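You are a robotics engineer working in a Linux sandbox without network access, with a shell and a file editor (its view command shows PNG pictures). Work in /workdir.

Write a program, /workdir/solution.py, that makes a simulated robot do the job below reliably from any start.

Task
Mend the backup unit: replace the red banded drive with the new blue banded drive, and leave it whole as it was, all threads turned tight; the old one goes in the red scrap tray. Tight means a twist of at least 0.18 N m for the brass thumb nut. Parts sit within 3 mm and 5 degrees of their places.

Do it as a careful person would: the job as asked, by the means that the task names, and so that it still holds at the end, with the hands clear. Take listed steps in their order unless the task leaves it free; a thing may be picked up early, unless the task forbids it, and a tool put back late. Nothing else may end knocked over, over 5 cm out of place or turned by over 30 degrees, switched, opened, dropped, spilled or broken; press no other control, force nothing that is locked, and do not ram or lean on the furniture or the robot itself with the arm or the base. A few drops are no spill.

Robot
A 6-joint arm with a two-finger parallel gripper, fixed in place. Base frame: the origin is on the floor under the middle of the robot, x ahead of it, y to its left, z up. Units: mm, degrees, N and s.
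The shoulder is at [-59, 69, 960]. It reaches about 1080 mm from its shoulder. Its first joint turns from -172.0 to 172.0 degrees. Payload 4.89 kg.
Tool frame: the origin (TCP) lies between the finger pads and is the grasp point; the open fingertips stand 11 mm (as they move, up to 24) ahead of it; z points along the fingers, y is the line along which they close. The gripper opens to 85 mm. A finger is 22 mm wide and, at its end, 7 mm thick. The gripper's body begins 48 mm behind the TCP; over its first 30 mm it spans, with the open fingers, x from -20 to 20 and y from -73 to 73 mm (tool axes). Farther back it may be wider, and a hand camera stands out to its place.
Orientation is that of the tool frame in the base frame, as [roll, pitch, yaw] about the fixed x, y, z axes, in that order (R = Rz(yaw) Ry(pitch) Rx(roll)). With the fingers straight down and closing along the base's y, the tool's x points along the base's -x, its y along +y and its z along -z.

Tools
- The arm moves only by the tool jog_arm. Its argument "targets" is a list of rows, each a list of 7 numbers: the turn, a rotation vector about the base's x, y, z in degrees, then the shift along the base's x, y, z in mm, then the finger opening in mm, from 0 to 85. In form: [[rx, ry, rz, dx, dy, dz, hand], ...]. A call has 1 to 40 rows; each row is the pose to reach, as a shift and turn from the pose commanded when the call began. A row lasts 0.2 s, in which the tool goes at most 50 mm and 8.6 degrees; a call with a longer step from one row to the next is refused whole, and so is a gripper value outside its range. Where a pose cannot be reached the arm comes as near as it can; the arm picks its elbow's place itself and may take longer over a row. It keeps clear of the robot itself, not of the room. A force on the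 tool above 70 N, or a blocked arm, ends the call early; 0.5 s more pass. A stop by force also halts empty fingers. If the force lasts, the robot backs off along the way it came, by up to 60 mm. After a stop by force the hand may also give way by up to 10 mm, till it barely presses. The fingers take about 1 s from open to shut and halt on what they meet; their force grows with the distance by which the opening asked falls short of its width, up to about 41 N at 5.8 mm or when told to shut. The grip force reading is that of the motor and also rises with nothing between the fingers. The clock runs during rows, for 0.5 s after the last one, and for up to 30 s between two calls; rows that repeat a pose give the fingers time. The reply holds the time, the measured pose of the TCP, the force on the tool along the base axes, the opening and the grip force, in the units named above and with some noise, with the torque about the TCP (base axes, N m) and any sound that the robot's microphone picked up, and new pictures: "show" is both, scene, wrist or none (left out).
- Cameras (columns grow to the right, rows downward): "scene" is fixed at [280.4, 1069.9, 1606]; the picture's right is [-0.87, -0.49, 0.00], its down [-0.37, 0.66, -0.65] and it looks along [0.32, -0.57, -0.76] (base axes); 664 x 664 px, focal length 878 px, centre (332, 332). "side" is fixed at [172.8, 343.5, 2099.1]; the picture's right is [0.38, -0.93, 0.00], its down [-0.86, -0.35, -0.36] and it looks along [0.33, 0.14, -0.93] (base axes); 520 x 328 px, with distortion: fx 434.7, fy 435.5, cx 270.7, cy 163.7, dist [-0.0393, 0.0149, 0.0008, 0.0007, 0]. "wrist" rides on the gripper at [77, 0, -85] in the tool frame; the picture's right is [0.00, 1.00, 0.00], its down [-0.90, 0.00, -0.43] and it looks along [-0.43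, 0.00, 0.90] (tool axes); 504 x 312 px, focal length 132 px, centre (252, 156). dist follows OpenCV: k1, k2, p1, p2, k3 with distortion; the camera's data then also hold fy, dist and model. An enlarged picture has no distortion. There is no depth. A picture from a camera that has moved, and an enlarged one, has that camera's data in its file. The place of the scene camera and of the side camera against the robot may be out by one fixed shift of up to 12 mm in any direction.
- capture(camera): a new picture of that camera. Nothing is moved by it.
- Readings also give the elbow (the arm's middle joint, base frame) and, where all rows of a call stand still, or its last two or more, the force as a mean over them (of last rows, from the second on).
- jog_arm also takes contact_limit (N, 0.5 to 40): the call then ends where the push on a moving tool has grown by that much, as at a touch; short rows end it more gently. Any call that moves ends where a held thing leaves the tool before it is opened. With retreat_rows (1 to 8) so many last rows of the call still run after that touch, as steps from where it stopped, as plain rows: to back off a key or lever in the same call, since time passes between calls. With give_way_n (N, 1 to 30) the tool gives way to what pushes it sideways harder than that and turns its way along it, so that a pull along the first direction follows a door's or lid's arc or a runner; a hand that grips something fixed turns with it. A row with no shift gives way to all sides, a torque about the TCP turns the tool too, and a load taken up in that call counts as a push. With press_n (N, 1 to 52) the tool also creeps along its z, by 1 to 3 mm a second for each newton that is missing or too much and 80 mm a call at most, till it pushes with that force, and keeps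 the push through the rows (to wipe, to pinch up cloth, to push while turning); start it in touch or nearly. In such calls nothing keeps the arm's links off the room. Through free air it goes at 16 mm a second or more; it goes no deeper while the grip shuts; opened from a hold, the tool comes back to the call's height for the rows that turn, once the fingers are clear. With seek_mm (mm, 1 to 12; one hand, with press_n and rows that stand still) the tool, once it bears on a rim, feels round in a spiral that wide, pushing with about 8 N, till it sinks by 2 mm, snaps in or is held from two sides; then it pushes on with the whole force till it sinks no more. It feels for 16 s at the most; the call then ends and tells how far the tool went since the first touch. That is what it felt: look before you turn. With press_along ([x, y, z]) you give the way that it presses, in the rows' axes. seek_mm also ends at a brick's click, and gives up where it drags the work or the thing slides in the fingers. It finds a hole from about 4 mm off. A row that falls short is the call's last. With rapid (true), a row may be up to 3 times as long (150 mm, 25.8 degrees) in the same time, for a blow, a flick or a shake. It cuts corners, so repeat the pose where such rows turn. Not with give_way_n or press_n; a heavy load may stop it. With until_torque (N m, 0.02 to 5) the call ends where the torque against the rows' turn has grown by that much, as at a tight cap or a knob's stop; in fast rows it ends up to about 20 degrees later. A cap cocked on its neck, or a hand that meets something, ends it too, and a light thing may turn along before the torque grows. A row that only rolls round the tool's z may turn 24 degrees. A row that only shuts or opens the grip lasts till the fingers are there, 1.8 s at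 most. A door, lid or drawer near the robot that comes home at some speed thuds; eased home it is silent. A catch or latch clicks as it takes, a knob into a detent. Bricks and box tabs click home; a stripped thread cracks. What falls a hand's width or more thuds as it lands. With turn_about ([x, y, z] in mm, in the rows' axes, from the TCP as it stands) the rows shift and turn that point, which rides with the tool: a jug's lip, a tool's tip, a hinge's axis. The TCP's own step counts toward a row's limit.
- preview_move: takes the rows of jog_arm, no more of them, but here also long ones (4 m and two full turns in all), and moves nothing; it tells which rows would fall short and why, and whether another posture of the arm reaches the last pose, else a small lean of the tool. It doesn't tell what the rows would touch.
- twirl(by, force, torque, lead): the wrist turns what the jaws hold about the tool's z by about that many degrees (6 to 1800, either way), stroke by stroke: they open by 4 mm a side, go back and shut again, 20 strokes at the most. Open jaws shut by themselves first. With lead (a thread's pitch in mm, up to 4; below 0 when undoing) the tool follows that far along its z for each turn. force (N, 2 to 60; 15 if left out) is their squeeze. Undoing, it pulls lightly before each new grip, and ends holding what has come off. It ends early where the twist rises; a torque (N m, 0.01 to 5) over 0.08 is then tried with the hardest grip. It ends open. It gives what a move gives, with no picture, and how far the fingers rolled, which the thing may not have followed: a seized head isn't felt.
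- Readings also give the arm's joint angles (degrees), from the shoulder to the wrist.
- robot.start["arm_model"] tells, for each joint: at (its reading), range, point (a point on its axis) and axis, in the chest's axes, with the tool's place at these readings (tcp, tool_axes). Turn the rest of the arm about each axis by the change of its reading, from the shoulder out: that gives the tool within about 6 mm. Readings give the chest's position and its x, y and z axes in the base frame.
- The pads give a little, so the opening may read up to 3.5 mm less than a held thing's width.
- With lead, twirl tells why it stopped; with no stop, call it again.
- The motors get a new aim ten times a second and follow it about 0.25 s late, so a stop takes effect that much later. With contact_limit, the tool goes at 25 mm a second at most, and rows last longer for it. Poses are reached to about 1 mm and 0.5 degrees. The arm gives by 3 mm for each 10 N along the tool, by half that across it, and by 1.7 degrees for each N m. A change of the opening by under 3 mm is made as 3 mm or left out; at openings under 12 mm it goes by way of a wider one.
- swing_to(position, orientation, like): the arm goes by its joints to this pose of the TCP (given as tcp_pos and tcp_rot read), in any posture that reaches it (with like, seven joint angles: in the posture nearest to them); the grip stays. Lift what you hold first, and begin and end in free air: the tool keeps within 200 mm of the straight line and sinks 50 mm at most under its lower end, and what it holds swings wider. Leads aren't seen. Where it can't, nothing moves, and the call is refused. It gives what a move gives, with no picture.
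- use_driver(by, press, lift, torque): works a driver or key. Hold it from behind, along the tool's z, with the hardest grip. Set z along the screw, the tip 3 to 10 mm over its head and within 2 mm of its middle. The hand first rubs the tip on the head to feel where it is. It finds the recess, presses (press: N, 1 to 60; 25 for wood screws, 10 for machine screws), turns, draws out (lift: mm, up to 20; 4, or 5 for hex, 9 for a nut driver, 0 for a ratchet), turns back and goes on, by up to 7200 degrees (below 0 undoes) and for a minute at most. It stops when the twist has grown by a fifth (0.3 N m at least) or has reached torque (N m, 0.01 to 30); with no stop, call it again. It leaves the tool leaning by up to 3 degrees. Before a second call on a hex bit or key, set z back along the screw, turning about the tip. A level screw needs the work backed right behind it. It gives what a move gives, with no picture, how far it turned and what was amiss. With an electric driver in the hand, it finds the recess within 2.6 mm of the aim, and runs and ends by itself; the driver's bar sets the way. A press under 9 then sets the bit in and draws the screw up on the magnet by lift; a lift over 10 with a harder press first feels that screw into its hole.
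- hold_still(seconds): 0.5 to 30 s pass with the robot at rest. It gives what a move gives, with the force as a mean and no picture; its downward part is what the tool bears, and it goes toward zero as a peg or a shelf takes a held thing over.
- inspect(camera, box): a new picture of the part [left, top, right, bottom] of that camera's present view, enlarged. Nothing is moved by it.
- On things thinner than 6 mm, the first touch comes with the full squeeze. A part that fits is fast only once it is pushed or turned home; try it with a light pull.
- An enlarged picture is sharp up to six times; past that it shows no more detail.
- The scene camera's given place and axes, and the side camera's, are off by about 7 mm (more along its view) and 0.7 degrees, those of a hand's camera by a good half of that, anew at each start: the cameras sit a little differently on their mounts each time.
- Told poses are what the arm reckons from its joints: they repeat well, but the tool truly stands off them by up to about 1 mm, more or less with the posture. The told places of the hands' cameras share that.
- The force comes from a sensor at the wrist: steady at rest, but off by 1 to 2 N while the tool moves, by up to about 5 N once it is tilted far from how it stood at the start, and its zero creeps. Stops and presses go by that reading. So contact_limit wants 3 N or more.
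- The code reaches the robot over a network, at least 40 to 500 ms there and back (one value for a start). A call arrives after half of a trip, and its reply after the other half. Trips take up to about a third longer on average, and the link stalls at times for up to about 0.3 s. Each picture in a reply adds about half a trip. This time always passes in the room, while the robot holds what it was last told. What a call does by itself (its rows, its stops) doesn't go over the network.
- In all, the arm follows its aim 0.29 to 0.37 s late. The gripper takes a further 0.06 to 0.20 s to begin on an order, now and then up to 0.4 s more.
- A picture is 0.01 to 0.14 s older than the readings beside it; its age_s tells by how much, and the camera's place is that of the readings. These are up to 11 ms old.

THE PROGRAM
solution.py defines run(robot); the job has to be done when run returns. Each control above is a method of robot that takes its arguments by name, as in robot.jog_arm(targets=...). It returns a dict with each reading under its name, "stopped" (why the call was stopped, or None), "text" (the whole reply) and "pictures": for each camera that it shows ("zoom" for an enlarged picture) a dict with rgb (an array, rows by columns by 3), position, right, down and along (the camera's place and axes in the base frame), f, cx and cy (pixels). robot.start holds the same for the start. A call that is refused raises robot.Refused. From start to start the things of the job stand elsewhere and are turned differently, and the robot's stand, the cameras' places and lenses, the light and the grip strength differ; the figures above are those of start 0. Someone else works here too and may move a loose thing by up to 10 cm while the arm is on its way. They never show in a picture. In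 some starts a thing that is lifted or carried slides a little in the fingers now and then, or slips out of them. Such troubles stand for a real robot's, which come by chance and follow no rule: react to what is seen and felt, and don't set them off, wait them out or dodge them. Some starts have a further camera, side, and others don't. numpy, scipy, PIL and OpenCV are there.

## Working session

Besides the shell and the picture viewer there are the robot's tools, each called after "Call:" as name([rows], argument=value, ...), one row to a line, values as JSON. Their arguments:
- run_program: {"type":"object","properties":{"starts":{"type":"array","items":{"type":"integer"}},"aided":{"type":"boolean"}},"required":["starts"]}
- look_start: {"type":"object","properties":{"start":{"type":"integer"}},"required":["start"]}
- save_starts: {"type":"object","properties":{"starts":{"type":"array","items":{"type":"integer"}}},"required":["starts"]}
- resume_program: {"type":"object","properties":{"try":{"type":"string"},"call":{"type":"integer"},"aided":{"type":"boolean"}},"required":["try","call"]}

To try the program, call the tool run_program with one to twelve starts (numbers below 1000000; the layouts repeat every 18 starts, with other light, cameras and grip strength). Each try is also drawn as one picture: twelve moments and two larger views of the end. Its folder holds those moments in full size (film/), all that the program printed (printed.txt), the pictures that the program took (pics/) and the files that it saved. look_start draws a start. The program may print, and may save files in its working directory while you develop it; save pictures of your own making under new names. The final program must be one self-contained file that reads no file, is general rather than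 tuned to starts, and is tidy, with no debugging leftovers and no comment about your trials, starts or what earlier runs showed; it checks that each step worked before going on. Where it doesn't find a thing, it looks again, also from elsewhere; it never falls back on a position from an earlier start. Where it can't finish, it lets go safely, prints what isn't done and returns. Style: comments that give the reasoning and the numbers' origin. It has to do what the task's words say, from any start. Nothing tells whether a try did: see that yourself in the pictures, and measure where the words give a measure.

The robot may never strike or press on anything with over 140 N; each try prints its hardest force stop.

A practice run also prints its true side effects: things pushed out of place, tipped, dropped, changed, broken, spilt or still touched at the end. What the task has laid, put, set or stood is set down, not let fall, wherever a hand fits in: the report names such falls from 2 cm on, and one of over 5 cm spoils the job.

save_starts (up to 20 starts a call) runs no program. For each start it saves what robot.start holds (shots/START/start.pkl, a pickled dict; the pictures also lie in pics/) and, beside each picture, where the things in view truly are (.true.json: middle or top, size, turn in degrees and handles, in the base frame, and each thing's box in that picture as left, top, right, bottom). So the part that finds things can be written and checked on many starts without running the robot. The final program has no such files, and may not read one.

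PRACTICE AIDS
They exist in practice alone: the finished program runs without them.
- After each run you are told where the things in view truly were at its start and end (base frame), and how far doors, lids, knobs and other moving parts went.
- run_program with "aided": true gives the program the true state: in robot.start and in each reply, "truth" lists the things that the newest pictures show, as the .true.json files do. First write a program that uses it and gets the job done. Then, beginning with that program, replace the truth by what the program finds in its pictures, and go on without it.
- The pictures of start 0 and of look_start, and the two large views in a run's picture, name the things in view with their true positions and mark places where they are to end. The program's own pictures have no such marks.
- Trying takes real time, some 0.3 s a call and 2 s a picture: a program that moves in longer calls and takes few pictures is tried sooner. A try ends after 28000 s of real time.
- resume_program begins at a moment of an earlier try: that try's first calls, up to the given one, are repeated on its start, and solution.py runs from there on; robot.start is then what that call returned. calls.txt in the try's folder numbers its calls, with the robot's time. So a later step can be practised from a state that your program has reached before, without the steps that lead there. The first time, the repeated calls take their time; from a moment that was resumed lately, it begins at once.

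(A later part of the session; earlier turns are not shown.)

View /workdir/runs/041_start237/film.png

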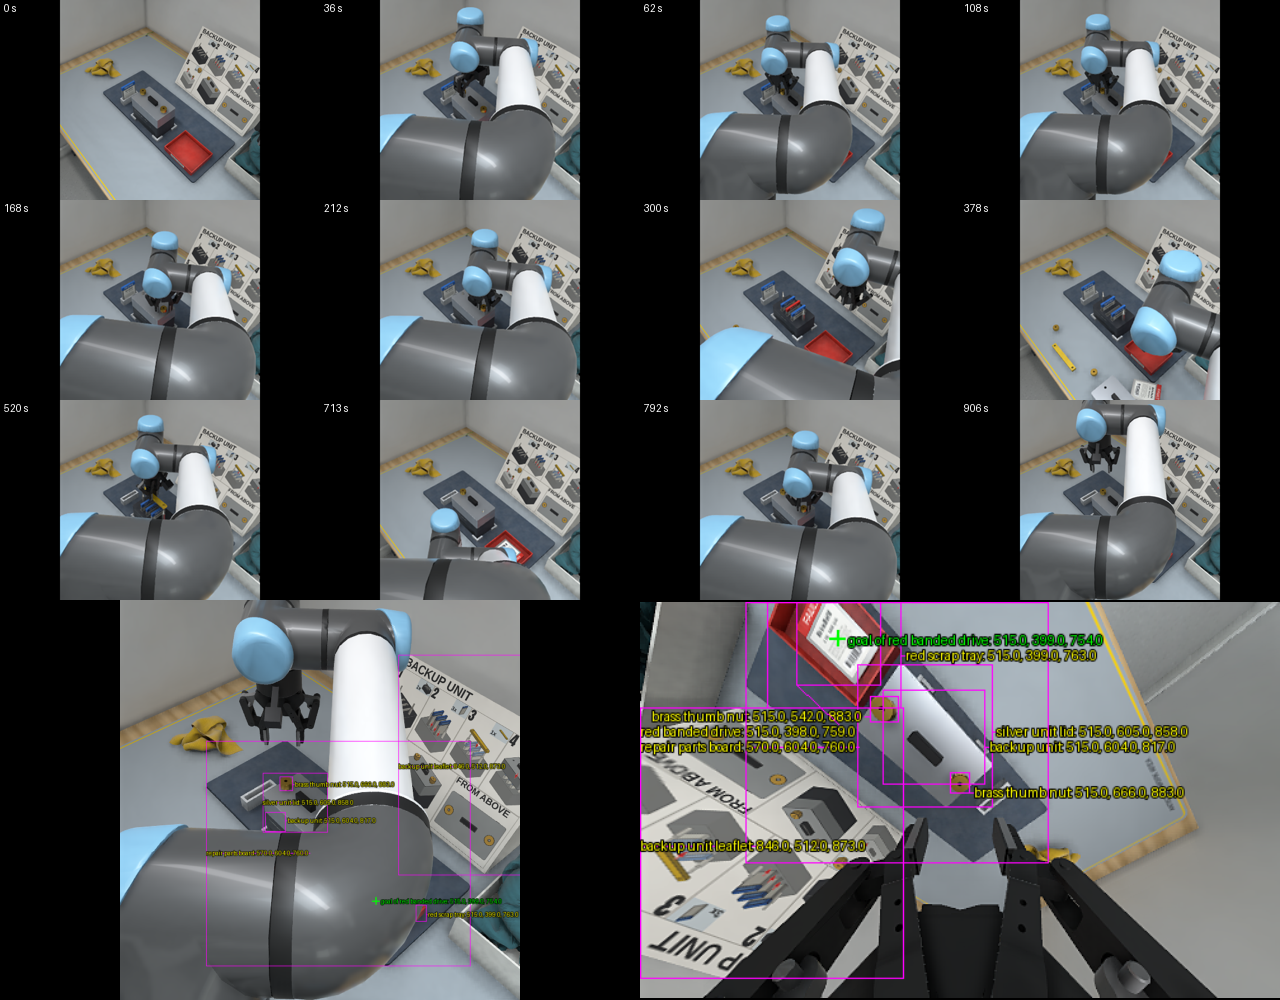

